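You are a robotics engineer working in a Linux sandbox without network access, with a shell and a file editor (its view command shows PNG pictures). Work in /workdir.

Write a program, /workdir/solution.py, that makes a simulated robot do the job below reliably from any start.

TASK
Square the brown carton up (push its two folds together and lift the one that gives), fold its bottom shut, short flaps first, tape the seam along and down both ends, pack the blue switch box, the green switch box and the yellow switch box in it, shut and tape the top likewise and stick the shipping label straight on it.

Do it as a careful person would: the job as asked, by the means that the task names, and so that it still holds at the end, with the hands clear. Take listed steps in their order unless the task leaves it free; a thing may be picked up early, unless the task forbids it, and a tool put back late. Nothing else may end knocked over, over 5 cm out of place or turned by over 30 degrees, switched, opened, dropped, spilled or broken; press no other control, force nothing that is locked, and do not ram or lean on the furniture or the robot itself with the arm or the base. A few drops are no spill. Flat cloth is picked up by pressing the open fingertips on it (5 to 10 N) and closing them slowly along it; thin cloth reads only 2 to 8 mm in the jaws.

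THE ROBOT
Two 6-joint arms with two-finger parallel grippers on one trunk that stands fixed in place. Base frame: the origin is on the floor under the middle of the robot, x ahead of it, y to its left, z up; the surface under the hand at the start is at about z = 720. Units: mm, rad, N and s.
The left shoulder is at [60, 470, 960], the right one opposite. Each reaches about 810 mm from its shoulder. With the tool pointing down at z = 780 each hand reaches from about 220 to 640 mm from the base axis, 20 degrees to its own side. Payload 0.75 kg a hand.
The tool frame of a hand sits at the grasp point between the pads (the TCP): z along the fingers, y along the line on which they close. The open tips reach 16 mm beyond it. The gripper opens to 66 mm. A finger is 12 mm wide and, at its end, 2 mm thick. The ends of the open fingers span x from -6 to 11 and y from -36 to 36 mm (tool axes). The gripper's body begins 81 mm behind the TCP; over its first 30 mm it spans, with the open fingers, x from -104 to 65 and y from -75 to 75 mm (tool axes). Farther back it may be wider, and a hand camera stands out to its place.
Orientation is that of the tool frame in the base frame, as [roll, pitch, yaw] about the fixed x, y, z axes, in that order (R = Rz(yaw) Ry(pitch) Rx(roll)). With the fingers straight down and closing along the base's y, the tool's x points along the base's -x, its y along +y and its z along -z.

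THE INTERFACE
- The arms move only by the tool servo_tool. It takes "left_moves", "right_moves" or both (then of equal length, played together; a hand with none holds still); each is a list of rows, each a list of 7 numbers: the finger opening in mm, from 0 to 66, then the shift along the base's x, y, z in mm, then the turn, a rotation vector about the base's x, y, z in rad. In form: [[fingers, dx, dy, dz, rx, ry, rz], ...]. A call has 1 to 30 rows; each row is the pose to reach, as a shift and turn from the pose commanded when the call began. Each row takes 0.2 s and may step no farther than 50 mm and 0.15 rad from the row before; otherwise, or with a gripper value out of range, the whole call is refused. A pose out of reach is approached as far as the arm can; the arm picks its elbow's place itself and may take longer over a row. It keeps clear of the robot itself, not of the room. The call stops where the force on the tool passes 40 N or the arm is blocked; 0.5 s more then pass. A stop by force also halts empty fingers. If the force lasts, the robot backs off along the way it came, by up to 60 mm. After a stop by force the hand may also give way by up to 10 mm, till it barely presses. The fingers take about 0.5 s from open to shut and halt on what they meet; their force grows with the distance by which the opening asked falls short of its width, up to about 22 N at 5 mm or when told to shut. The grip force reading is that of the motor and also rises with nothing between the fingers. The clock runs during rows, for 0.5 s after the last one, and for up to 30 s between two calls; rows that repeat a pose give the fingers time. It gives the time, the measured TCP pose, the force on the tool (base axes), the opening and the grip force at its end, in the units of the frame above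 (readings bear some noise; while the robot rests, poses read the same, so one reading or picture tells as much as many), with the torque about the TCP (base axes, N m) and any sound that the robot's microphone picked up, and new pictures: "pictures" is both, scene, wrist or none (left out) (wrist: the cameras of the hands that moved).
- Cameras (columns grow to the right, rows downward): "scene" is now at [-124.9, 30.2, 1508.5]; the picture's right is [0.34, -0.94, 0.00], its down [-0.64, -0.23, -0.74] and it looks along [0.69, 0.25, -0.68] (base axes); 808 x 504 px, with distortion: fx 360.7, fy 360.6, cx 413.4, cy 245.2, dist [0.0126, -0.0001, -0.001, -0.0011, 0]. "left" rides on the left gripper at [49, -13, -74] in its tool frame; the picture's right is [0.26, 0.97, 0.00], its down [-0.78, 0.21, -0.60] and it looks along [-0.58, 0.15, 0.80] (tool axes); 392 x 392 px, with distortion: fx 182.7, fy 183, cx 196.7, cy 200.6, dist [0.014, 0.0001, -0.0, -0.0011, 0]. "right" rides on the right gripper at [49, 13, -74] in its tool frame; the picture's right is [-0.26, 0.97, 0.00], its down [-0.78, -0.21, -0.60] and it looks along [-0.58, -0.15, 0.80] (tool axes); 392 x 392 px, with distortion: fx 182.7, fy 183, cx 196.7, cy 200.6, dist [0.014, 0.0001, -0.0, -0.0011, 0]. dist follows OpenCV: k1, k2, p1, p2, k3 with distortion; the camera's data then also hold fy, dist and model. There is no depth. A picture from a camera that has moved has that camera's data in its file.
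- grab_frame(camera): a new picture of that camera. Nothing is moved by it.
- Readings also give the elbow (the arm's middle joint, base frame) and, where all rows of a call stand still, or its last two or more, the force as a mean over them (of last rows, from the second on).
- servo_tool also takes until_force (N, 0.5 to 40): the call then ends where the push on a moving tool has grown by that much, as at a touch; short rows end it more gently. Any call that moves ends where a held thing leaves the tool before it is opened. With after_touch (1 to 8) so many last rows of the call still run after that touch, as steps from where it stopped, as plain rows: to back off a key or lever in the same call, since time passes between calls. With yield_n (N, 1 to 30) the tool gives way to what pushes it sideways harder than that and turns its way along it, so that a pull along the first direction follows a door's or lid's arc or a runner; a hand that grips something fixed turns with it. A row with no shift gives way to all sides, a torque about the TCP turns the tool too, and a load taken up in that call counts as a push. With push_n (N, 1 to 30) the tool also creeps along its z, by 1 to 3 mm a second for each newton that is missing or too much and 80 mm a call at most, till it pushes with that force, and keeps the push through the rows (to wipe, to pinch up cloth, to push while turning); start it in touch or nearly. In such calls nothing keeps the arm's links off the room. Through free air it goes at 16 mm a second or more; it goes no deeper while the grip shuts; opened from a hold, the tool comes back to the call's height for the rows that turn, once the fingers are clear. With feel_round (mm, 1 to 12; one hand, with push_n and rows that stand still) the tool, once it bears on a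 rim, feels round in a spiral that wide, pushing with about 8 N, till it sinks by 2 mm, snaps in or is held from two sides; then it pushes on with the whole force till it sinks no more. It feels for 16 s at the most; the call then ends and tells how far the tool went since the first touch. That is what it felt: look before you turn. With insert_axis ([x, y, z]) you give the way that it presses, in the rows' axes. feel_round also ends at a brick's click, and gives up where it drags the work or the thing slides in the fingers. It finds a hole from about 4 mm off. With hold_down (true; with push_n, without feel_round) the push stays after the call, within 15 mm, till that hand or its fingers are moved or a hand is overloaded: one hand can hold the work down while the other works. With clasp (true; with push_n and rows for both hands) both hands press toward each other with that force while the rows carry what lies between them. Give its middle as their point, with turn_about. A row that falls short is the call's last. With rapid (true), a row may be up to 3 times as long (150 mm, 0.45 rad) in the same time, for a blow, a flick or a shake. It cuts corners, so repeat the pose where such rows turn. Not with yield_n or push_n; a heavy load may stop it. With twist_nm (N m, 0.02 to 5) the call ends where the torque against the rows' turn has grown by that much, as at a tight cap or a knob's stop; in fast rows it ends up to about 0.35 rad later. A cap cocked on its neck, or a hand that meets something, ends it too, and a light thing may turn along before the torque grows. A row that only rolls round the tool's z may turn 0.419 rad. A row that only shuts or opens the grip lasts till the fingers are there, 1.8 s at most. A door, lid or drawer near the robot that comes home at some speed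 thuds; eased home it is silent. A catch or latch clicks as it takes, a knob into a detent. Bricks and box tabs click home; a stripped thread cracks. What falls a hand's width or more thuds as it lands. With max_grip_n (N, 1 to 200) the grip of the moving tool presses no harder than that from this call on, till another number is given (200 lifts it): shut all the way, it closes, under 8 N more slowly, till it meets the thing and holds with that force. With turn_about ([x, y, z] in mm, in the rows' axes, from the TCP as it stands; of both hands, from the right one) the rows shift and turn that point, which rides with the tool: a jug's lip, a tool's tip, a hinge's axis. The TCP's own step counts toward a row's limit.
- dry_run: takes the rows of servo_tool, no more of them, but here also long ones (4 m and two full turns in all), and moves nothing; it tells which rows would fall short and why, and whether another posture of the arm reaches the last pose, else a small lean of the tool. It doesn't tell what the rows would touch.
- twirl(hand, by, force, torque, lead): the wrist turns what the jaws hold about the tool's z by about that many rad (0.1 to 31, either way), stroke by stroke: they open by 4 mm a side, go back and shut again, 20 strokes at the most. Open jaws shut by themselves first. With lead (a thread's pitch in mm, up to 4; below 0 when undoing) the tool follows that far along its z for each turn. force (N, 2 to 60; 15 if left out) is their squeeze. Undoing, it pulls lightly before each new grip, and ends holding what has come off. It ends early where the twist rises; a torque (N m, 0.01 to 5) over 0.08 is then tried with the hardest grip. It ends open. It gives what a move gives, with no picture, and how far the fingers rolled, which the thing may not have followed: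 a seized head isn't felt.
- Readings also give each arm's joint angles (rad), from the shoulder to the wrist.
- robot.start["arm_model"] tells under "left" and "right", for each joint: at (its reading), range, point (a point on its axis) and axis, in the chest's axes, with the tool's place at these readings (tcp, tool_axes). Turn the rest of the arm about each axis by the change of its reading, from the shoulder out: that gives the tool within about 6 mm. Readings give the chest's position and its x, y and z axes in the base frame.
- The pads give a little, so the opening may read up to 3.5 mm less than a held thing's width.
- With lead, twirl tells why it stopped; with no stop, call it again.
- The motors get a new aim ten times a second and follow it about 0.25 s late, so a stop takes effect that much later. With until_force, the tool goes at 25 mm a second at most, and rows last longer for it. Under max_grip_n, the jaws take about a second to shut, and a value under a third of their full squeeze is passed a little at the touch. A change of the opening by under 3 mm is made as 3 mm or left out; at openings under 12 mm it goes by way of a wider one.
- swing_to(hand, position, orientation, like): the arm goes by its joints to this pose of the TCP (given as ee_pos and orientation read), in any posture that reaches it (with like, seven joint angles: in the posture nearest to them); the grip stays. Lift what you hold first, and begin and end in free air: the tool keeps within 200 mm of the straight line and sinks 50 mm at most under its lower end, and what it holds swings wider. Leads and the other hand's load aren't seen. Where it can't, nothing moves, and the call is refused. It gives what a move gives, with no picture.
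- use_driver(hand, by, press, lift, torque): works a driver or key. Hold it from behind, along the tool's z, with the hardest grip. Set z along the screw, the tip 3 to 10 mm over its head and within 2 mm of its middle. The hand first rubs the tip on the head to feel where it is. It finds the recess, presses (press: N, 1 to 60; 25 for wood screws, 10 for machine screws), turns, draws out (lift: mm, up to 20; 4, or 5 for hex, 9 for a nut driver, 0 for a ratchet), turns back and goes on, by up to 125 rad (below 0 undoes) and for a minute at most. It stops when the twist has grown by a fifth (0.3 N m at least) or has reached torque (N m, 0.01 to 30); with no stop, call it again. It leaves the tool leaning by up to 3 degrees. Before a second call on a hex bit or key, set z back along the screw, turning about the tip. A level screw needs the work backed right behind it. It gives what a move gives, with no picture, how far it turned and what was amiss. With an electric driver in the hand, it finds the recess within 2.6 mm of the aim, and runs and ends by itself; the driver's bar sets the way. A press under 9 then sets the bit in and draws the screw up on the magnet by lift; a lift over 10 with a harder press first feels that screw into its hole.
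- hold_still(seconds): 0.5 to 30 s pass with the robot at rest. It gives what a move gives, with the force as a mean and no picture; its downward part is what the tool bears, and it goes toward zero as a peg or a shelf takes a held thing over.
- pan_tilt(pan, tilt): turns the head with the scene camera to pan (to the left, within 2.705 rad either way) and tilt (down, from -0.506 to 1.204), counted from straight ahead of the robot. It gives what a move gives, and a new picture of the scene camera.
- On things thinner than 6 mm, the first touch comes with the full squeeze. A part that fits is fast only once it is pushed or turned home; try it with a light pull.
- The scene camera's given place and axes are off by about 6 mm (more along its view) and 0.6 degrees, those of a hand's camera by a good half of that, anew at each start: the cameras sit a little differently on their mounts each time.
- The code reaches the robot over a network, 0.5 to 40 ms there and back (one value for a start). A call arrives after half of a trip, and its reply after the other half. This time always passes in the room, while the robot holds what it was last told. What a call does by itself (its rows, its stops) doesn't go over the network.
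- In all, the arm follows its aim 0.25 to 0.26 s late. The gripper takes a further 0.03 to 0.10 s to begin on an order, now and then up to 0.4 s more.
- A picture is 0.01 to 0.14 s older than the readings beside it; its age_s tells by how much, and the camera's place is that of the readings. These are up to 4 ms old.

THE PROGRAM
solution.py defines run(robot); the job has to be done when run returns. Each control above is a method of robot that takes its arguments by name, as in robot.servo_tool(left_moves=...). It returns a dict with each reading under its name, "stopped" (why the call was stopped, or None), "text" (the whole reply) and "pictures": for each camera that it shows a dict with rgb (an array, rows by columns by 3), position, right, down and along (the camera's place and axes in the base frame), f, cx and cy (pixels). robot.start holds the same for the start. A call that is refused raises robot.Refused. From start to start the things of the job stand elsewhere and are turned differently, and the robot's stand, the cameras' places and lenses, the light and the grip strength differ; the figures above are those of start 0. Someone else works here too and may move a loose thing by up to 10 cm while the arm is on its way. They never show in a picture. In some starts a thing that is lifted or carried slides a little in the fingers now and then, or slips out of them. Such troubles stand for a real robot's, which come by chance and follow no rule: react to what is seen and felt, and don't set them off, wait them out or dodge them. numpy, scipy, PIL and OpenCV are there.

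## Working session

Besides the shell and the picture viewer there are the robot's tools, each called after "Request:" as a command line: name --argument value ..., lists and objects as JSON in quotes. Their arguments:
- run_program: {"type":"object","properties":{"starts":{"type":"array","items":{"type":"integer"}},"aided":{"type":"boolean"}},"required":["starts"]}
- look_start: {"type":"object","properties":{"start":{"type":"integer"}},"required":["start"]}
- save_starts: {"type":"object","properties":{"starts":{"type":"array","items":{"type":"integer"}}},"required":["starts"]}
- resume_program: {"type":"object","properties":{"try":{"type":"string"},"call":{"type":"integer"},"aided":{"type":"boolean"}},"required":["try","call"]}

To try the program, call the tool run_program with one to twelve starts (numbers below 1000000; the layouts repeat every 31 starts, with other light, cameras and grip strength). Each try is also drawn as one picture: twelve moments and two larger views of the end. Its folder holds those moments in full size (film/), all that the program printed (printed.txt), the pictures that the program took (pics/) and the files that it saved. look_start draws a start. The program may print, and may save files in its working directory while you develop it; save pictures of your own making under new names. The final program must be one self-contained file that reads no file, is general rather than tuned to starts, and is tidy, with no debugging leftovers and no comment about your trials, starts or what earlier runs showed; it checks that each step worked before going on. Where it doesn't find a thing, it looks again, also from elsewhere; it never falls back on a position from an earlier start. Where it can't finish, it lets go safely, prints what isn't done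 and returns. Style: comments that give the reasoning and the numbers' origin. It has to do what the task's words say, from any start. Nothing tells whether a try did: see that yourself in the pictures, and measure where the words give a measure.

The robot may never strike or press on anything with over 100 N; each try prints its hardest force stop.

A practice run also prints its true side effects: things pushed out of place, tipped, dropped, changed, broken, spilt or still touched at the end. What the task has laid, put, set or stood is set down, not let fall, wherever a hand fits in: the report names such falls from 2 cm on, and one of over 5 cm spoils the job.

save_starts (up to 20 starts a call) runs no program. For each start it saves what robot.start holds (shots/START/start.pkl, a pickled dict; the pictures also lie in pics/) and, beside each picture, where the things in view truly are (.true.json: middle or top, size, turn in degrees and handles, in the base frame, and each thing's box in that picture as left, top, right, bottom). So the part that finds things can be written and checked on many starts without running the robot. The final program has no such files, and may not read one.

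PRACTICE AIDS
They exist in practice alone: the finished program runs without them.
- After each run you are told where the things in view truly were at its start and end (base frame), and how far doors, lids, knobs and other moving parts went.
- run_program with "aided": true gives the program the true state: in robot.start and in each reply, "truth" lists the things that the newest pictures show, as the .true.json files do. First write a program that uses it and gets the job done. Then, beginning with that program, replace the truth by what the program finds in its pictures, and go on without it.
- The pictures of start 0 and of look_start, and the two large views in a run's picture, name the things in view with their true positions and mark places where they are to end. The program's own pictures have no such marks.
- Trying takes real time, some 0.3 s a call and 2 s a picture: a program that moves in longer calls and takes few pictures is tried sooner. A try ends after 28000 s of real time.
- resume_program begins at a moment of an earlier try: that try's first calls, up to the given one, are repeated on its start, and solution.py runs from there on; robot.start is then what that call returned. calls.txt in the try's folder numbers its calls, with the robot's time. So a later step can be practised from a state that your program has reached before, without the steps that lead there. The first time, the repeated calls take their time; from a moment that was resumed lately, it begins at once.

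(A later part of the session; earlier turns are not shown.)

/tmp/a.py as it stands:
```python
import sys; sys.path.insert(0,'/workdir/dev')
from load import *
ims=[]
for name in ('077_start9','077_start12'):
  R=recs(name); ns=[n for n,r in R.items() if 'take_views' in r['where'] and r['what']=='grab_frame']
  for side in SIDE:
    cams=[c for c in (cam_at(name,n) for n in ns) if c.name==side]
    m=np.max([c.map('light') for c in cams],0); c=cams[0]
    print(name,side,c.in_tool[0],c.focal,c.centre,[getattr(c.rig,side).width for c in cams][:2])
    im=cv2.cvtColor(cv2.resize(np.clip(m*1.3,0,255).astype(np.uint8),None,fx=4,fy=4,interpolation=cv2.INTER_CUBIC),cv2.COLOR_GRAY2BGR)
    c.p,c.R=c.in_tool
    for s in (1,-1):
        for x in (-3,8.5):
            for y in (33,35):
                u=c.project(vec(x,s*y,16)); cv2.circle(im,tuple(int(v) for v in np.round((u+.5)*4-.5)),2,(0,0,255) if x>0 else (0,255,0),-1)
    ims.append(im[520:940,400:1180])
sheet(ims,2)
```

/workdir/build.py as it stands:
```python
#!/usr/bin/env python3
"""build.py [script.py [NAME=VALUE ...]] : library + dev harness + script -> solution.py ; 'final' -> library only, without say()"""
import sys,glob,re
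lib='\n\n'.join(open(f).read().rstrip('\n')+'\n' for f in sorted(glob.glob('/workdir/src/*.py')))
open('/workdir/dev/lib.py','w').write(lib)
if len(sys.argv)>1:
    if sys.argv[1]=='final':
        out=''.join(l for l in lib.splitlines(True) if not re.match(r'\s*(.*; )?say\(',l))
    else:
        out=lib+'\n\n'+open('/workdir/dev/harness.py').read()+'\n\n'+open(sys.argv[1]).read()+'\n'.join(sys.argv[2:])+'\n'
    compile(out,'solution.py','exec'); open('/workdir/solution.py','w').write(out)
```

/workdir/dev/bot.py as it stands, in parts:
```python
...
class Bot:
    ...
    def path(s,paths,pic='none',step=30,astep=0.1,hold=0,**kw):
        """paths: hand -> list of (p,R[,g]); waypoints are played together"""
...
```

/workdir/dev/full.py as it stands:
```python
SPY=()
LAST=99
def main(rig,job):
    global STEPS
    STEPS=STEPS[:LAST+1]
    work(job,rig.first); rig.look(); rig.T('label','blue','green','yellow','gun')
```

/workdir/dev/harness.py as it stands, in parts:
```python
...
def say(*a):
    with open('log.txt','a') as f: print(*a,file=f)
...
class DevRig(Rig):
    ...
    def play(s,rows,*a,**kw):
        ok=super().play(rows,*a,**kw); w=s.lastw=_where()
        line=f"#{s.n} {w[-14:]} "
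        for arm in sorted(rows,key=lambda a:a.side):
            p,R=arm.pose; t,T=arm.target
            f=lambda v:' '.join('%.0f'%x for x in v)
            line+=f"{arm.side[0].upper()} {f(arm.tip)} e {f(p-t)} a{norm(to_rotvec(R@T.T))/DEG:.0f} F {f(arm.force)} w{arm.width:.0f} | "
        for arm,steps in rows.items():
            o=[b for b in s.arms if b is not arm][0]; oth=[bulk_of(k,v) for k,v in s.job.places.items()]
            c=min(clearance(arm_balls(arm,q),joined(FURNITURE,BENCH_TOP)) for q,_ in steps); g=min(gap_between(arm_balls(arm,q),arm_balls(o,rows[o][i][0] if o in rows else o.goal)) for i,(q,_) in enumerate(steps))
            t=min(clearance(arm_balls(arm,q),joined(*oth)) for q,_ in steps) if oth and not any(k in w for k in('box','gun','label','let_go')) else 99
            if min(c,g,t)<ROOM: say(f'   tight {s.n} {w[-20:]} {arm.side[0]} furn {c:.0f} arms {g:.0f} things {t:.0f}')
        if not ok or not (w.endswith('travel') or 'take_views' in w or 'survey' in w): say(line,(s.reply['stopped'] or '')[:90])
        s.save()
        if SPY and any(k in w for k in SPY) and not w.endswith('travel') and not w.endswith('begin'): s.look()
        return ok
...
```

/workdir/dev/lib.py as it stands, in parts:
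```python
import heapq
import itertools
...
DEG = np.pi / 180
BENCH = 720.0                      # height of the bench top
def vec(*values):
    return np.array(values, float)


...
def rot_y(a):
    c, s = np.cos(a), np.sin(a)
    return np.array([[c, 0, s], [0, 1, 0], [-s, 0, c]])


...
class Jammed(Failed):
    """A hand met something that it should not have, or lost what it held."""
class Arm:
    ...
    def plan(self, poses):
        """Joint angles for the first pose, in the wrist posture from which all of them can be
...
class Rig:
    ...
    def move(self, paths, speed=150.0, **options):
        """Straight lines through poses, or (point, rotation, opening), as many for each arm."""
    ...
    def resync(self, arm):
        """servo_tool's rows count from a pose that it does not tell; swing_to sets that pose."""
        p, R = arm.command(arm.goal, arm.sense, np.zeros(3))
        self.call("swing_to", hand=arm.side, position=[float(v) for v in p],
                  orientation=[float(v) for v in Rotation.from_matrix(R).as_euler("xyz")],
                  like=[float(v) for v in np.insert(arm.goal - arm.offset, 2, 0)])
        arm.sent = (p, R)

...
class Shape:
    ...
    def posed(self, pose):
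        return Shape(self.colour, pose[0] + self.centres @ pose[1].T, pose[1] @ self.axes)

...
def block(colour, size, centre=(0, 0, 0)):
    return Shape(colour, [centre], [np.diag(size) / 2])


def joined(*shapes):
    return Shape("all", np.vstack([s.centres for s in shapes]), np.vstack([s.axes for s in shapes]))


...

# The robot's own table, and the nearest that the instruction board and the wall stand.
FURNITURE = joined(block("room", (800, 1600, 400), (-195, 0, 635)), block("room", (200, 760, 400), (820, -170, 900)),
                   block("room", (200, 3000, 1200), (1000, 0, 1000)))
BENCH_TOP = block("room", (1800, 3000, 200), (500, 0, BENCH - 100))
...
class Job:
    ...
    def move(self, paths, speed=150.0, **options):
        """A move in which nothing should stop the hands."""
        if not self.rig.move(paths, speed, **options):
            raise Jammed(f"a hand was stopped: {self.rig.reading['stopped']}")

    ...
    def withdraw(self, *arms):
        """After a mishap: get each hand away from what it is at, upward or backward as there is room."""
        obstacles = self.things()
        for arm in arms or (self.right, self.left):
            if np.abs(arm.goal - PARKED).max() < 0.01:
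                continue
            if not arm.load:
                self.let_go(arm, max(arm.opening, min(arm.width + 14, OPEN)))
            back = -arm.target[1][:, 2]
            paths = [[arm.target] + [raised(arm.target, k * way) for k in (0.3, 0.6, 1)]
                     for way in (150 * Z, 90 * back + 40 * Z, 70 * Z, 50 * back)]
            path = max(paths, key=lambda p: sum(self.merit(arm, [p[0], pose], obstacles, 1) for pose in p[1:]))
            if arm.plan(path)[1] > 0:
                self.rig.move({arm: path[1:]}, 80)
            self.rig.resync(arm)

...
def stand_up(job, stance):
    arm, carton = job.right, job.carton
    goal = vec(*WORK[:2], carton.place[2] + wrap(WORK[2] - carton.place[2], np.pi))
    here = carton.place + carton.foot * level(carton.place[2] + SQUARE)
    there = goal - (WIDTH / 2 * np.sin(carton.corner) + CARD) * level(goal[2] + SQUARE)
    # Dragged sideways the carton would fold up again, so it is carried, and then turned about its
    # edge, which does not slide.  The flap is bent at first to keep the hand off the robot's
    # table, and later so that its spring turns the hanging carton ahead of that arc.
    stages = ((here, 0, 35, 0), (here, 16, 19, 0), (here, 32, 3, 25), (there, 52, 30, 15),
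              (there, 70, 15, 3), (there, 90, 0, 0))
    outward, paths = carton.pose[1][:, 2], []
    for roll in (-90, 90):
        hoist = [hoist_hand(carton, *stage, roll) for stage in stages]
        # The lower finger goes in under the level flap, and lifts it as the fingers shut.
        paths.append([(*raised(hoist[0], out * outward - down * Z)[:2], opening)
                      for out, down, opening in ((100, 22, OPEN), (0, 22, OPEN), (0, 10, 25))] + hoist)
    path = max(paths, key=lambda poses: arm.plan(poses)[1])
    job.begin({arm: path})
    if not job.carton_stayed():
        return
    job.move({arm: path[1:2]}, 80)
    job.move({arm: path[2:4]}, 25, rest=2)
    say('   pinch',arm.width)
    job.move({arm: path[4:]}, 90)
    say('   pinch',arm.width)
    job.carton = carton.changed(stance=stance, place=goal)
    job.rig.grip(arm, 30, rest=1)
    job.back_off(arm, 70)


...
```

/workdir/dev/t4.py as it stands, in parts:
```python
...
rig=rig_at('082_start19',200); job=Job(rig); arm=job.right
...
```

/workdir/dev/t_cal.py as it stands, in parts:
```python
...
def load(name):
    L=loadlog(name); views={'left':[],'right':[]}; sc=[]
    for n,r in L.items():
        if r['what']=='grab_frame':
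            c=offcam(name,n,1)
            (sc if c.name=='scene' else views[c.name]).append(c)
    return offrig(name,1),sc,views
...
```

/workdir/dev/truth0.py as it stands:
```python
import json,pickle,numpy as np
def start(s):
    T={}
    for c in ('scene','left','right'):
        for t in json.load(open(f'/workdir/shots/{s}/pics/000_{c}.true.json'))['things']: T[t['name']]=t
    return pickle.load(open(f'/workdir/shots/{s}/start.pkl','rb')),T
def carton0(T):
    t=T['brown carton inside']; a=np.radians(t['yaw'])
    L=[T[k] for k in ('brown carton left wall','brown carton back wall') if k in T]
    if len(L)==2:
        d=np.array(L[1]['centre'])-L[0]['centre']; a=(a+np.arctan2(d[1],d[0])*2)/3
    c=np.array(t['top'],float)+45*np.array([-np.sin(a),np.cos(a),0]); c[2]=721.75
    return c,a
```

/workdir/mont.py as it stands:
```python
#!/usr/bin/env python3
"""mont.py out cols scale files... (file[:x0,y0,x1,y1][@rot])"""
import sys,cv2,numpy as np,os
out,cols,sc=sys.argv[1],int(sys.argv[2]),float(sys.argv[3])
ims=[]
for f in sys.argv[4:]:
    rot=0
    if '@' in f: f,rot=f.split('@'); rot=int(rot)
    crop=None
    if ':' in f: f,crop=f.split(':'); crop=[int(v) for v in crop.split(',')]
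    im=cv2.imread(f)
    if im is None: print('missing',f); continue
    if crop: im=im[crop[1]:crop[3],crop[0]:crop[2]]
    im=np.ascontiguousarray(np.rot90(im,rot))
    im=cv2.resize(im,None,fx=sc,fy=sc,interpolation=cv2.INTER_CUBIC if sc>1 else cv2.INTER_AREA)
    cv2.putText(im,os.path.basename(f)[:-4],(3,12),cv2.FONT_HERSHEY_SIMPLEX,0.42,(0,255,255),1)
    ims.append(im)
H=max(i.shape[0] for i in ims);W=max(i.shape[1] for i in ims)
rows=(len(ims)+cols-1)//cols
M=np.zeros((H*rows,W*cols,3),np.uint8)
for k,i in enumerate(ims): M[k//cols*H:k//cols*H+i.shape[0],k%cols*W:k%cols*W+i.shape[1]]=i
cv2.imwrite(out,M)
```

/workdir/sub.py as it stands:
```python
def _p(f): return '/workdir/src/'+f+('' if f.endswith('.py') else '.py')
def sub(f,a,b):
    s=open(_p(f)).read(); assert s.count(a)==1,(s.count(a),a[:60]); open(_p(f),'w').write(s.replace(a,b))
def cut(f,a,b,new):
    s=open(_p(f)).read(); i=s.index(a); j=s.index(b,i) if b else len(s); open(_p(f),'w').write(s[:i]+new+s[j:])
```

```bash
cd /workdir; cat simall.sh; cat brief.sh show.sh; ls dev; python3 - <<'E'
import json,glob
for s in range(31):
    fs=glob.glob(f'shots/{s}/pics/*scene*.true.json')
    if not fs: continue
    d=json.load(open(fs[0]))
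    d=d if isinstance(d,list) else d.get('things',d)
    for t in d:
        if 'leaflet' in t['name']: print(s,{k:v for k,v in t.items() if k not in('name','box')})
E
```

```text
cd /workdir; python3 build.py; (python3 dev/a.py "${1:-range(0,16)}" b > /tmp/o1 2>&1 & python3 dev/a.py "${2:-range(16,31)}" c > /tmp/o2 2>&1; wait); cat /tmp/o1 /tmp/o2 | sed 's/run_tape.[rl].arms:[-0-9]* *//g;s/run_tape.r.furn:-[0-4] *//;s/shift //g' | grep -v '^ *$'
#!/bin/bash
# brief.sh RUN : the gist of each log
for d in /workdir/runs/$1*; do echo "--- $(basename $d)"; grep -E "${G:-STEP|TROUBLE|GAVE|survey|room|slide|shift|pinch|tape |home|inside|label \[|calls|line [0-9]|Error|heard.*(thud|crack)|tight}" $d/log.txt | sed 's/array//g;s/  */ /g;s/== STEP \([0-9]\).* call/S\1@/' | cut -c1-${W:-110} | tr '\n' '|' | cut -c1-${C:-2500}; echo; done
#!/bin/bash
# show.sh RUN [cols scale crop] : log + montage of scene pictures
d=$(ls -d /workdir/runs/$1* | head -1); cut -c1-${W:-175} $d/log.txt | tail -${N:-60}
python3 /workdir/mont.py /workdir/v/a.png ${2:-4} ${3:-1} $(ls $d/c*_scene.png | tail -${M:-12} | sed "s/\$/:${4:-180,100,620,400}/")
__pycache__
a.py
b.py
bot.py
cam.py
dry.py
drypatch.py
fit.py
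full.py
gun.py
guns.pkl
guntest.py
harness.py
kin.py
lay.py
lib.py
load.py
off.py
plot.py
q1.py
s1.py
s10.py
s11.py
s12.py
s13.py
s14.py
s15.py
s16.py
s17.py
s18.py
s19.py
s2.py
s20.py
s21.py
s22.py
s3.py
s4.py
s5.py
s6.py
s7.py
s8.py
s9.py
sim.py
study.pkl
study.py
study2.py
study3.py
study4.py
study5.py
t1.py
t10.py
t11.py
t12.py
t2.py
t3.py
t4.py
t5.py
t6.py
t7.py
t8.py
t9.py
t_cal.py
t_cal2.py
t_cal3.py
t_cal4.py
t_cal5.py
t_cal6.py
t_find.py
t_give.py
t_give2.py
t_tips.py
t_views.py
tapetest.py
truth0.py
15 {'centre': [817.0, -180.0, 853.0], 'size': [420.0, 193.0, 265.0], 'yaw': -90.0, 'tilt': 0, 'foot_top_z': [720.0, 985.0]}
19 {'centre': [772.0, -313.0, 853.0], 'size': [420.0, 193.0, 265.0], 'yaw': -90.0, 'tilt': 0, 'foot_top_z': [720.0, 985.0]}
```

```bash
cd /workdir; ls shots shots/19 shots/19/pics; cat dev/a.py; cat dev/lay.py | head -40; python3 - <<'E'
import json,glob
for s in range(31):
    for f in glob.glob(f'shots/{s}/pics/*.true.json'):
        d=json.load(open(f))
        d=d if isinstance(d,list) else d.get('things',d)
        n=[(t['name'],t['centre'],t['size']) for t in d if not any(k in t['name'] for k in('carton','switch box','tape','label'))]
        if n: print(s,f[-20:],n); break
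E
```

```text
shots:
0
1
10
11
12
13
14
15
16
17
18
19
2
20
21
22
23
24
25
26
27
28
29
3
30
4
5
6
7
8
9

shots/19:
pics
start.pkl

shots/19/pics:
000_left.json
000_left.png
000_left.true.json
000_right.json
000_right.png
000_right.true.json
000_scene.json
000_scene.png
000_scene.true.json
from sim import *
ims=[]
for s in eval(sys.argv[1]):
    job=fake(s); LOG.clear(); t=time.time(); first=[(job.carton.shape(),(220,220,220))]+[(bulk_of(c,job.places[c]),(220,220,220)) for c in BOXES]
    try:
        for k in range(7):
            if room_made(job): break
            job.park()
        ims.append(draw(job,str(s),first))
        square_up(job,24); stand_up(job,'inverted'); job.park()
        for half in (0,1):
            fold_short_flaps(job); fold_long_flaps(job); take_gun(job); run_tape(job,1); job.park(job.left); put_gun_back(job); taped(job)
            if half: break
            lay_down(job); job.park(); stand_up(job,'upright')
            for c,x in zip(BOXES,(-27,27,0)):
                job.park()
                if way_to_box(job, job.right, job.places[c], [PACKING_GRIP], job.things(c))[0] <= 2: shift_box(job,c); job.park()
                lib.take_box(job,job.right,c,PACKING_GRIP); put_in(job,x)
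            job.park()
        lib.label_seen=lambda job,place,*a:place
        stick_label(job)
    except Failed as e: LOG.append('FAILED '+str(e)+' '+str([f.name for f in traceback.extract_tb(e.__traceback__)][1:4]))
    import re
    print(s,round(time.time()-t),sum('slide' in l for l in LOG),re.sub(r'\.\d| (?= )|[(),\']','','|'.join(l.strip() for l in LOG if l.split()[0] in('shift','FAILED','plan')).replace('array','').replace('. ',' ').replace('.,',','))[:420],'\n    ',' '.join(x for x in report(job,2).split() if 'gun' not in x.split('.')[0] or 'furn' not in x),flush=True)
sheet(ims,4,f'/workdir/v/{sys.argv[2]}.png')
from load import *
from truth0 import start,carton0
GUNS=pickle.load(open('/workdir/dev/guns.pkl','rb'))
def layout(s):
    st,T=start(s)
    class B: start=st
    rig=Rig(B); job=Job(rig)
    for a in rig.arms: a.goal=PARKED.copy()
    c,a=carton0(T); cam=Camera(st['pictures']['scene'],rig,'scene')
    job.carton=Carton('lying',vec(c[0],c[1],a),FOLDED)
    W=[T[k]['centre'] for k in ('brown carton left wall','brown carton back wall') if k in T]
    # the lying frame's middle, from the front wall's (the truth's anchor)
    job.carton.place[:2]=c[:2]+level(a)[:2]*WIDTH/2
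    for col in BOXES:
        t=T.get(col+' switch box')
        if t: job.places[col]=vec(*t['centre'][:2],t['yaw']*DEG)
    t=T['shipping label']; job.places['label']=vec(*t['centre'][:2],(t['yaw']+90)*DEG)
    g=T.get('red tape gun')
    if g: job.places['gun']=vec(*g['centre'][:2],g['yaw']*DEG)+vec(*(rot_z(g['yaw']*DEG)@vec(37,9,0))[:2],0)
    elif s in GUNS: job.places['gun']=GUNS[s]
    else: job.places['gun']=job.carton.place*(1,1,0)+({0:(75,-285,0),3:(75,-285,0),6:(110,-300,0),13:(75,-285,0),14:(110,-290,0),17:(75,-285,0),25:(30,-300,0)}[s])
    return job
def draw(job,title,extra=(),sc=0.28):
    im=np.full((int(620*sc)+14,int(1130*sc),3),255,np.uint8)
    f=lambda p:np.int32(np.c_[(400-p[:,1])*sc,(760-p[:,0])*sc+14])
    def sh(shape,col):
        for c,A in zip(shape.centres,shape.axes):
            P=np.array([c+A@(i,j,k) for i in(-1,1) for j in(-1,1) for k in(-1,1)]); cv2.polylines(im,[cv2.convexHull(f(P))],True,col,1)
    cv2.line(im,*f(np.array([[205,400,0],[205,-730,0]])),(0,0,0))
    C={'blue':(255,0,0),'green':(0,160,0),'yellow':(0,200,230),'gun':(0,0,255),'label':(60,60,60)}
    sh(job.carton.shape(),(40,90,140))
    for k,v in job.places.items(): sh(bulk_of(k,v),C[k])
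    for s,col in extra: sh(s,col)
    cv2.putText(im,title,(2,11),0,.38,(0,0,0)); return im
if __name__=='__main__':
    ims=[]
    for s in range(31):
        j=layout(s); ims.append(draw(j,f'{s} {np.round(j.carton.place/(1,1,DEG)).astype(int)}',[(Carton("upright",WORK).shape(),(200,200,200))]))
    sheet(ims,5)
15 /000_scene.true.json [('leaflet', [817.0, -180.0, 853.0], [420.0, 193.0, 265.0])]
19 /000_scene.true.json [('leaflet', [772.0, -313.0, 853.0], [420.0, 193.0, 265.0])]
```

```bash
cd /workdir; python3 mont.py v/a.png 2 0.8 $(for s in 5 19 20 28; do ls shots/$s/pics/*scene.png; done)
```

```text
(no output)
```

View /workdir/v/a.png

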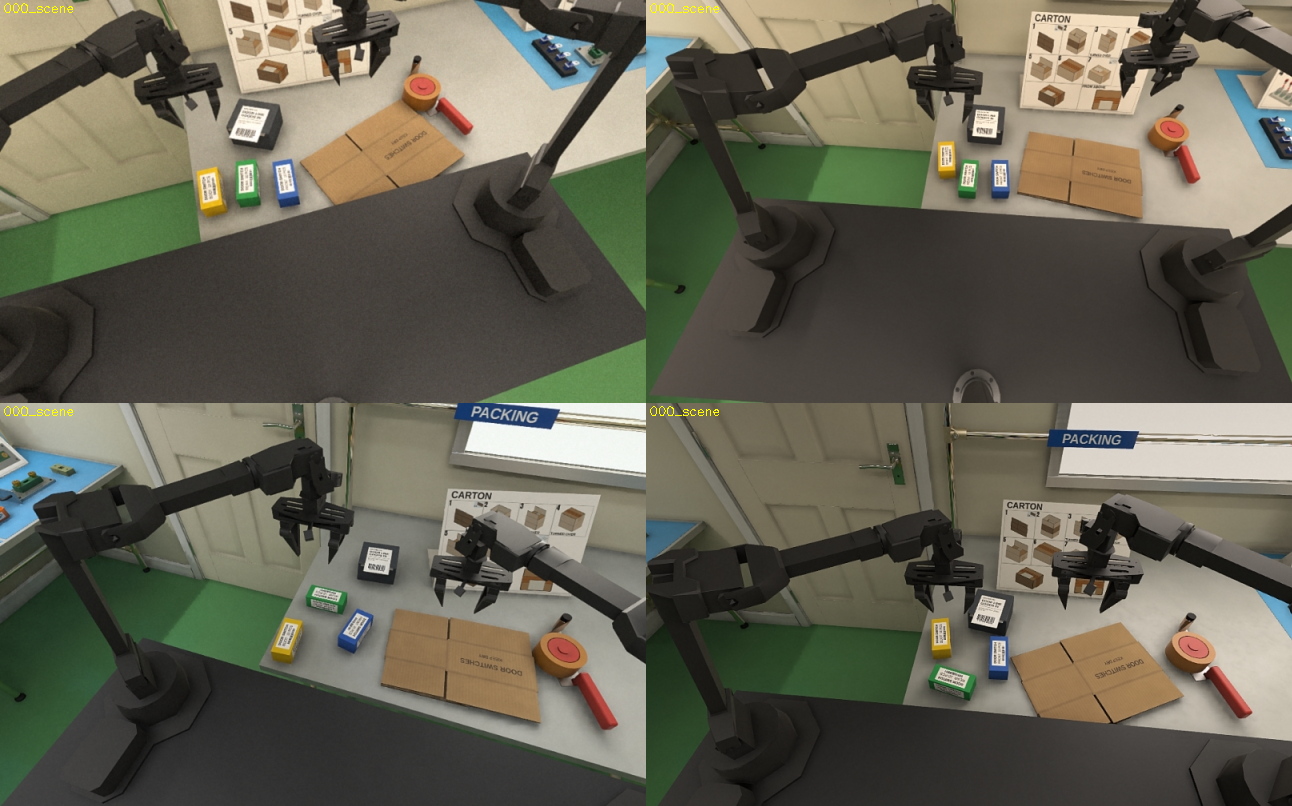

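```bash
cd /workdir; python3 - <<'E'
from sub import *
sub('d_things','''# The robot's own table, and the nearest that the instruction board and the wall stand.
FURNITURE = joined(block("room", (800, 1600, 400), (-195, 0, 635)), block("room", (200, 760, 400), (820, -170, 900)),
                   block("room", (200, 3000, 1200), (1000, 0, 1000)))''','''# The robot's own table, and the nearest that the wall and the backward-leaning instruction board stand.
FURNITURE = joined(block("room", (800, 1600, 400), (-195, 0, 635)), block("room", (200, 3000, 1200), (1000, 0, 1000)),
                   block("room", (100, 760, 340), (50, 0, 170)).posed((vec(660, -170, BENCH), rot_y(30 * DEG))))''')
E
cat dev/sim.py; python3 build.py dev/full.py LAST=4
```

```text
"""offline: plans the whole job on a layout with a robot that just follows"""
from lay import *
import lib,time,traceback
LOG=[]
def say(*a): LOG.append(' '.join(str(x) for x in a))
lib.say=say
class F: share=0.9
class FakeFit:
    def __init__(s,scene,start,*a,**k): s.x=np.array(start,float); s.share=.9; s.misses=np.zeros(9); s.expected=9
def where():
    fs=[f.name for f in traceback.extract_stack()[:-2] if f.filename.endswith('lib.py')]
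    return [f for f in fs if f not in('play','move','swing','grip','<lambda>','<listcomp>','<dictcomp>','back_off','let_go','go','roll','squeeze')]
def fake(s):
    job=layout(s); rig=job.rig; rig.tight={}
    lib.Fit=FakeFit; lib.filled=lambda *a:1.0; lib.refit=lambda c,carton,*a,**k:(carton,F); lib.tape_contrast=lambda *a:1
    lib.gun_in_hand=lambda job:lib.hold_gun(job.right,invert(GUN_GRIP))
    rig.reading=dict(rig.reading); rig.look=lambda name='scene':None; rig.call=lambda *a,**k:{}
    job.carton_stayed=lambda:True; job.find_carton=lambda **k:job.carton; job.look_round=lambda:job.park(); lib.find_gun=lambda c:job.gun_home
    def play(rows,push=None,rest=0,**k):
        w=where(); key=w[-1] if w[-1] not in('travel',) else None
        for arm,steps in rows.items():
            o=[b for b in rig.arms if b is not arm][0]
            if key:
                for i,(q,op) in enumerate(steps):
                    b=arm_balls(arm,q,op); vals={'arms':gap_between(b,arm_balls(o,rows[o][i][0] if o in rows else o.goal,rows[o][i][1] if o in rows else None)),'furn':clearance(b,FURNITURE),'joint':100*joint_room(q)}
                    for n,p in job.places.items():
                        if not(n in key or (n in BOXES and 'box' in key and n==getattr(job,'cur',None))): vals[n]=clearance(b,bulk_of(n,p))
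                    for n,v in vals.items(): kk=(key,arm.side[0],n); rig.tight[kk]=min(rig.tight.get(kk,99),v)
            arm.goal,arm.opening=steps[-1]
            rig.reading[arm.side+'_joint angles']=np.insert(arm.goal-arm.offset,2,0).tolist()
            rig.reading[arm.side+'_grip_width']=max(arm.opening,22 if any('gun' in x for x in w) else 52 if any('box' in x for x in w) else 2)
        if 'run_tape' in w: rig.sounds+=['rip']
        return True
    rig.play=play
    for n in('take_box',):
        def tb(job,arm,colour,grips,_f=ORIG): job.cur=colour; return _f(job,arm,colour,grips)
        lib.take_box=tb
    return job
ORIG=lib.take_box
def report(job,lim=6):
    return ' '.join(f'{k[0]}.{k[1]}.{k[2]}:{v:.0f}' for k,v in job.rig.tight.items() if v<lim)
```

Request:
resume_program --try "082_start19" --call 191 --aided true

```text
start 19: the program ran to its end; ended at 528 s after 69 calls; force stops 0; side effects: none; picture: runs/090_start19/film.png
truly, at the start (base frame, mm): brown carton middle [418.0, -219.0, 722.0], turned -100.0 degrees; blue switch box middle [342.0, -35.0, 743.0], turned 3.0 degrees; brown carton inside top [374.0, -212.0, 803.0], turned -100.0 degrees; green switch box middle [335.0, 62.0, 743.0], turned -1.0 degrees; yellow switch box middle [402.0, 139.0, 743.0], turned 8.0 degrees; shipping label middle [522.0, 21.0, 795.0], turned -92.0 degrees; brown carton back top flap middle [481.0, -392.0, 731.0], turned to 0.0 degrees (shut 90.0, open 0.0); brown carton back wall middle [391.0, -377.0, 731.0], turned to 178.0 degrees (shut 90.0, open 0.0); brown carton front top flap middle [508.0, -234.0, 722.0], turned to 0.0 degrees (shut 90.0, open 0.0); brown carton back bottom flap middle [301.0, -361.0, 731.0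], turned to 0.0 degrees (shut 90.0, open 0.0); brown carton left top flap middle [509.0, -204.0, 728.0], turned to 0.0 degrees (shut 90.0, open 0.0); brown carton left wall middle [423.0, -189.0, 728.0], turned to 2.0 degrees (shut 90.0, open 0.0); label feeder middle [548.0, 20.0, 757.0], turned -92.0 degrees; brown carton front bottom flap middle [328.0, -204.0, 722.0], turned to 0.0 degrees (shut 90.0, open 0.0); brown carton left bottom flap middle [337.0, -175.0, 728.0], turned to 0.0 degrees (shut 90.0, open 0.0); leaflet middle [772.0, -313.0, 853.0], turned -90.0 degrees
truly, at the end (base frame, mm): brown carton middle [331.0, -242.0, 851.0], turned -70.0 degrees; blue switch box middle [632.0, -206.0, 743.0], turned 54.0 degrees; brown carton inside top [407.0, -214.0, 896.0], turned -70.0 degrees; green switch box middle [335.0, 62.0, 743.0], turned -1.0 degrees; yellow switch box middle [402.0, 139.0, 743.0], turned 8.0 degrees; shipping label middle [522.0, 21.0, 795.0], turned -92.0 degrees; brown carton right wall middle [445.0, -317.0, 851.0], turned to 91.4 degrees (shut 90.0, open 0.0); brown carton front bottom flap middle [369.0, -228.0, 902.0], turned to 90.3 degrees (shut 90.0, open 0.0); red tape gun middle [530.0, -615.0, 749.0], turned 6.0 degrees; brown carton right top flap middle [445.0, -317.0, 764.0], turned to -0.0 degrees (shut 90.0, open 0.0); brown carton back bottom flap middle [445.0, -196.0, 902.0], turned to 90.3 degrees (shut 90.0, open 0.0)
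truly, parts that move: brown carton back top flap turns from 90 (shut) to 0 (open) degrees: 0 at the start, 0 to 1.4 on the way, 1.4 at the end; brown carton back wall turns from 90 (shut) to 0 (open) degrees: 178 at the start, 88.6 to 178 on the way, 88.6 at the end; brown carton front top flap turns from 90 (shut) to 0 (open) degrees: 0 at the start, 0 to 1.2 on the way, 1.1 at the end; brown carton back bottom flap turns from 90 (shut) to 0 (open) degrees: 0 at the start, 0 to 90.3 on the way, 90.3 at the end; brown carton left top flap turns from 90 (shut) to 0 (open) degrees: 0 at the start, 0 to 0 on the way, 0 at the end; brown carton left wall turns from 90 (shut) to 0 (open) degrees: 2 at the start, 2 to 91.4 on the way, 91.4 at the end; brown carton front bottom flap turns from 90 (shut) to 0 (open) degrees: 0 at the start, 0 to 90.3 on the way, 90.3 at the end; brown carton left bottom flap turns from 90 (shut) to 0 (open) degrees: 0 at the start, 0 to 90 on the way, 90 at the end
```

```bash
cd /workdir; grep -v '^#.*\(begin\|let_go\|back_off\)' runs/090*/log.txt | sed 's/array//g;s/  */ /g' | cut -c1-150 | grep -v '^#'; python3 mont.py v/a.png 3 1 $(ls runs/090*/c*_scene.png | tail -1):200,80,620,400 $(ls runs/090*/c*_left.png | tail -1) $(ls runs/090*/c*_right.png | tail -1)
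```

```text
match 0.0
resumed /workdir/runs/082_start19 191
== STEP 4 taping the bottom call 191
 T#194 91 b 90 90 90 ? t 1 0 ? -0 @ ? y-70 t90 
 T#195 91 b 90 90 90 90 t 1 0 ? -0 @ ? y-70 t90 
 gun place [ 576.6 -598.2 2.7] [1.0, 1.0]
 T#197 91 b 90 90 90 90 t 1 0 ? ? @ ? y-70 t90 
 gun place [ 576.5 -598.6 3. ] [1.0, 1.0]
 tight 200 take_gun.back_off r furn -130 arms 399 things 99
 T#201 91 b 90 90 90 90 t 1 0 ? -0 @ 406 -212 851 y-70 t90 
 gun [ 0.4 0.2 48.1 -0.6] 46
 tight 203 y_gun.straighten_gun r furn -46 arms 293 things 99
 T#205 91 b 90 90 90 90 t 1 0 ? ? @ ? y-70 t90 
 gun [-0.9 1.2 2.6 1.2] 47
 T#206 91 b 90 90 90 90 t 1 0 ? ? @ ? y-70 t90 
 refit [ 412.6 -209.5 -68.1] 0.8065843621399177
 !208 heard: rip
 T#209 91 b 90 90 90 90 t 1 0 ? ? @ ? y-70 t90 
 gun [-1.6 2.3 3.5 0.3] 55
 (125.5, -42.0, 72) [124.9 3.4 -45.8] [ 3.5 1.3 -8.2] ['rip']
 T#211 91 b 90 90 90 90 t 1 0 ? ? @ ? y-70 t90 
 gun [-1.4 2. 3.2 -0.1] 55
 (125.5, -42.0, 72) [124.5 -0.4 -46.1] [ 5.7 0.7 -7.9] ['rip']
 !212 heard: rip
 T#213 91 b 90 90 90 90 t 1 0 ? ? @ ? y-70 t90 
 gun [-1.6 2.5 3.5 -0.3] 53
 (125.5, -25, 72) [124.8 1.1 -28.9] [ 7.1 1.2 -9.7] ['rip', 'rip']
 !214 heard: rip
 T#215 91 b 90 90 90 90 t 1 0 ? ? @ ? y-70 t90 
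 gun [-1.8 2. 3.2 -0.2] 55
 (125.5, -2, 72) [124.4 -1.3 -3.9] [ 6.4 2.3 -8.8] ['rip', 'rip', 'rip']
 (125.5, 15.75, 45) [121.4 -0.5 17.9] [ 2.4 1.7 -6.5] ['rip', 'rip', 'rip']
 (103.5, 16.75, 8) [102. -0.7 18.2] [ 0.8 0.7 -7.3] ['rip', 'rip', 'rip']
 !218 heard: rip
 (98.5, 13.75, -5) [95.2 -1.7 15.5] [0.5 1.2 1.3] ['rip', 'rip', 'rip', 'rip']
 !219 heard: rip, rip
 (0, 13.75, -9) [-2.3 2.4 14.9] [ 2.8 -1.8 5.7] ['rip', 'rip', 'rip', 'rip', 'rip', 'rip']
 T#220 91 b 90 90 90 90 t 1 0 ? ? @ ? y-70 t90 
 gun [-1. 0.4 2.9 0. ] 59
 !223 heard: rip, rip
 tight 223 run_tape.roll r furn 161 arms -13 things 132
 tight 223 run_tape.roll l furn 166 arms -13 things 93
 (-70, 13.75, -12) [-73. 1. 14.5] [ 3.2 -1.8 5.3] ['rip', 'rip']
 !224 heard: rip
 tight 224 run_tape.roll r furn 149 arms -40 things 121
 tight 224 run_tape.roll l furn 166 arms -40 things 93
 (-107.5, 13.75, -22) [-107.8 0.9 13.5] [ 3.8 -2.3 5.5] ['rip', 'rip', 'rip']
 tight 225 run_tape.roll r furn 138 arms -70 things 110
 tight 225 run_tape.roll l furn 166 arms -70 things 93
 (-129.5, 9, -50) [-131.9 -1.6 4.6] [ 3.9 -1.6 -3.6] ['rip', 'rip', 'rip']
 tight 226 run_tape.roll r furn 62 arms -64 things 93
 tight 226 run_tape.roll l furn 166 arms -64 things 93
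 (-129.5, -5, -74) [-129.6 -0.3 -8.6] [ 4.3 -1.3 -3.5] ['rip', 'rip', 'rip']
 tight 227 run_tape.roll r furn 60 arms -34 things 90
 tight 227 run_tape.roll l furn 166 arms -34 things 93
 T#228 91 b 90 90 90 90 t 1 0 ? ? @ ? y-70 t90 
 gun [ 0.8 -2. 1.4 1.7] 47
 (-125.5, -7, -74) [-125. -6.2 -13.4] [-5.6 4.4 -6.9] ['rip', 'rip', 'rip']
 tight 229 run_tape.roll r furn 59 arms -35 things 94
 tight 229 run_tape.roll l furn 166 arms -35 things 93
 T#230 91 b 90 90 90 90 t 1 0 ? ? @ ? y-70 t90 
 gun [ 0.4 -1.5 1.4 2.3] 58
 (-125.5, -7, -74) [-124.4 -0.4 -10.8] [-7. 1.9 -7.7] ['rip', 'rip', 'rip']
 !231 heard: rip
 tight 231 run_tape.roll r furn 38 arms -44 things 78
 tight 231 run_tape.roll l furn 166 arms -44 things 93
 T#232 91 b 90 90 90 90 t 1 0 ? ? @ ? y-70 t90 
 gun [ 0.4 -0.7 0.9 3.7] 50
 (-125.5, -22, -76) [-123.6 0.2 -30.9] [-1.1 -1.8 -2.8] ['rip', 'rip', 'rip', 'rip']
 !233 heard: rip
 tight 233 run_tape.roll r furn 14 arms -46 things 57
 tight 233 run_tape.roll l furn 166 arms -46 things 93
 T#234 91 b 90 90 90 90 t 1 0 ? ? @ ? y-70 t90 
 gun [-0.2 -0.5 0.9 5. ] 56
 (-125.5, -46.0, -76) [-123.4 -0.7 -55.3] [-4.7 -0.3 -1.9] ['rip', 'rip', 'rip', 'rip', 'rip']
 !235 heard: snap
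 tight 235 one_pass.run_tape r furn 15 arms -65 things 61
 tight 235 one_pass.run_tape l furn 166 arms -65 things 93
 tight 236 run_tape.back_off l furn 186 arms -56 things 113
 tight 238 park.travel l furn 191 arms -52 things 150
 T#239 91 b 90 90 90 90 t ? 0 ? ? @ ? y-70 t90 
 gun [-0. 0.1 1. 5. ] 48
 T#243 91 b 90 ? 90 90 t ? ? ? -0 @ ? y-70 t90 
 gun [ 1.3 0.6 54.2 0.2] 49
 tight 244 eturned.put_gun_back r furn -130 arms 919 things 99
 tight 245 eturned.put_gun_back r furn -132 arms 953 things 99
 T#248 b 90 ? 90 90 t 1 ? ? -0 @ ? y-70 t90 
 gun home [2.2 2.3] 4.1604764768556475
 T#250 b 90 ? 90 ? t ? ? ? -0 @ ? y-70 t90 
 found inverted [ 413.7 -208.9 -68.9] corner 90 flaps [90. 90. 90. 90.] share 0.88
 T#251 b 90 ? 90 ? t ? ? ? -0 @ ? y-70 t90 
 tape scene [53 46 43 42 43 41 40 39 40 39 42]
 T#254 91 b 90 90 90 ? t 1 0 1 -0 @ 407 -212 851 y-70 t90 
 tape left [76 72 76 71]
 T#258 91 b 90 90 90 90 t 1 ? 1 -0 @ 407 -212 851 y-70 t90 
 tape right [68 61 64 62]
 T#260 91 b 90 ? 90 90 t ? ? ? -0 @ ? y-70 t90 
 blue 260 [632.0, -206.0, 743.0] 54.0 0
 blue door switch 248 [659.0, -1009.0, 738.0] -90.0 0
 green 260 [335.0, 62.0, 743.0] -1.0 0
 label feeder 254 [548.0, 20.0, 757.0] -92.0 0
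 red tape gun 260 [530.0, -615.0, 749.0] 6.0 0
 shipping label 260 [522.0, 21.0, 795.0] -92.0 0
 yellow 260 [402.0, 139.0, 743.0] 8.0 0
calls 260 sim 528 real 226 cpu 7
```

View /workdir/v/a.png

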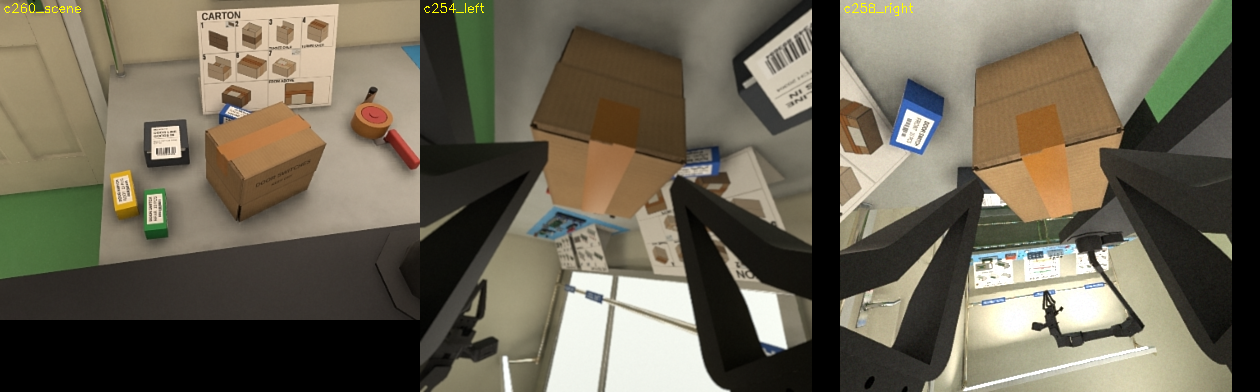

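```bash
cd /workdir; grep -h pinch runs/08*/log.txt runs/07*/log.txt | awk '{printf "%s ",$2}'; echo; python3 - <<'E'
from sub import *
sub('h_job','''            if arm.plan(path)[1] > 0:
                self.rig.move({arm: path[1:]}, 80)
            self.rig.resync(arm)''','''            with contextlib.suppress(Failed):      # as far as it reaches
                for pose in path[1:]:
                    self.rig.move({arm: [pose]}, 80)
            self.rig.resync(arm)''')
sub('a_geom','import heapq','import contextlib\nimport heapq')
sub('i_square','''    say('   pinch',arm.width)
    job.move({arm: path[4:]}, 90)''','''    say('   pinch',arm.width)
    if arm.width < 0.3:
        raise Jammed("the fingers missed the flap")
    job.move({arm: path[4:]}, 90)''')
E
sed -i 's/^            c=min(clearance(arm_balls(arm,q),joined/            held,arm.held=arm.held,(arm.held[:10] if len(arm.held)==30 else arm.held)\n&/; s/^            if min(c,g,t)<ROOM/            arm.held=held\n&/' dev/harness.py; python3 build.py dev/full.py
```

```text
4.0 2.7 4.2 2.7 3.6 2.4 3.6 2.4 
```

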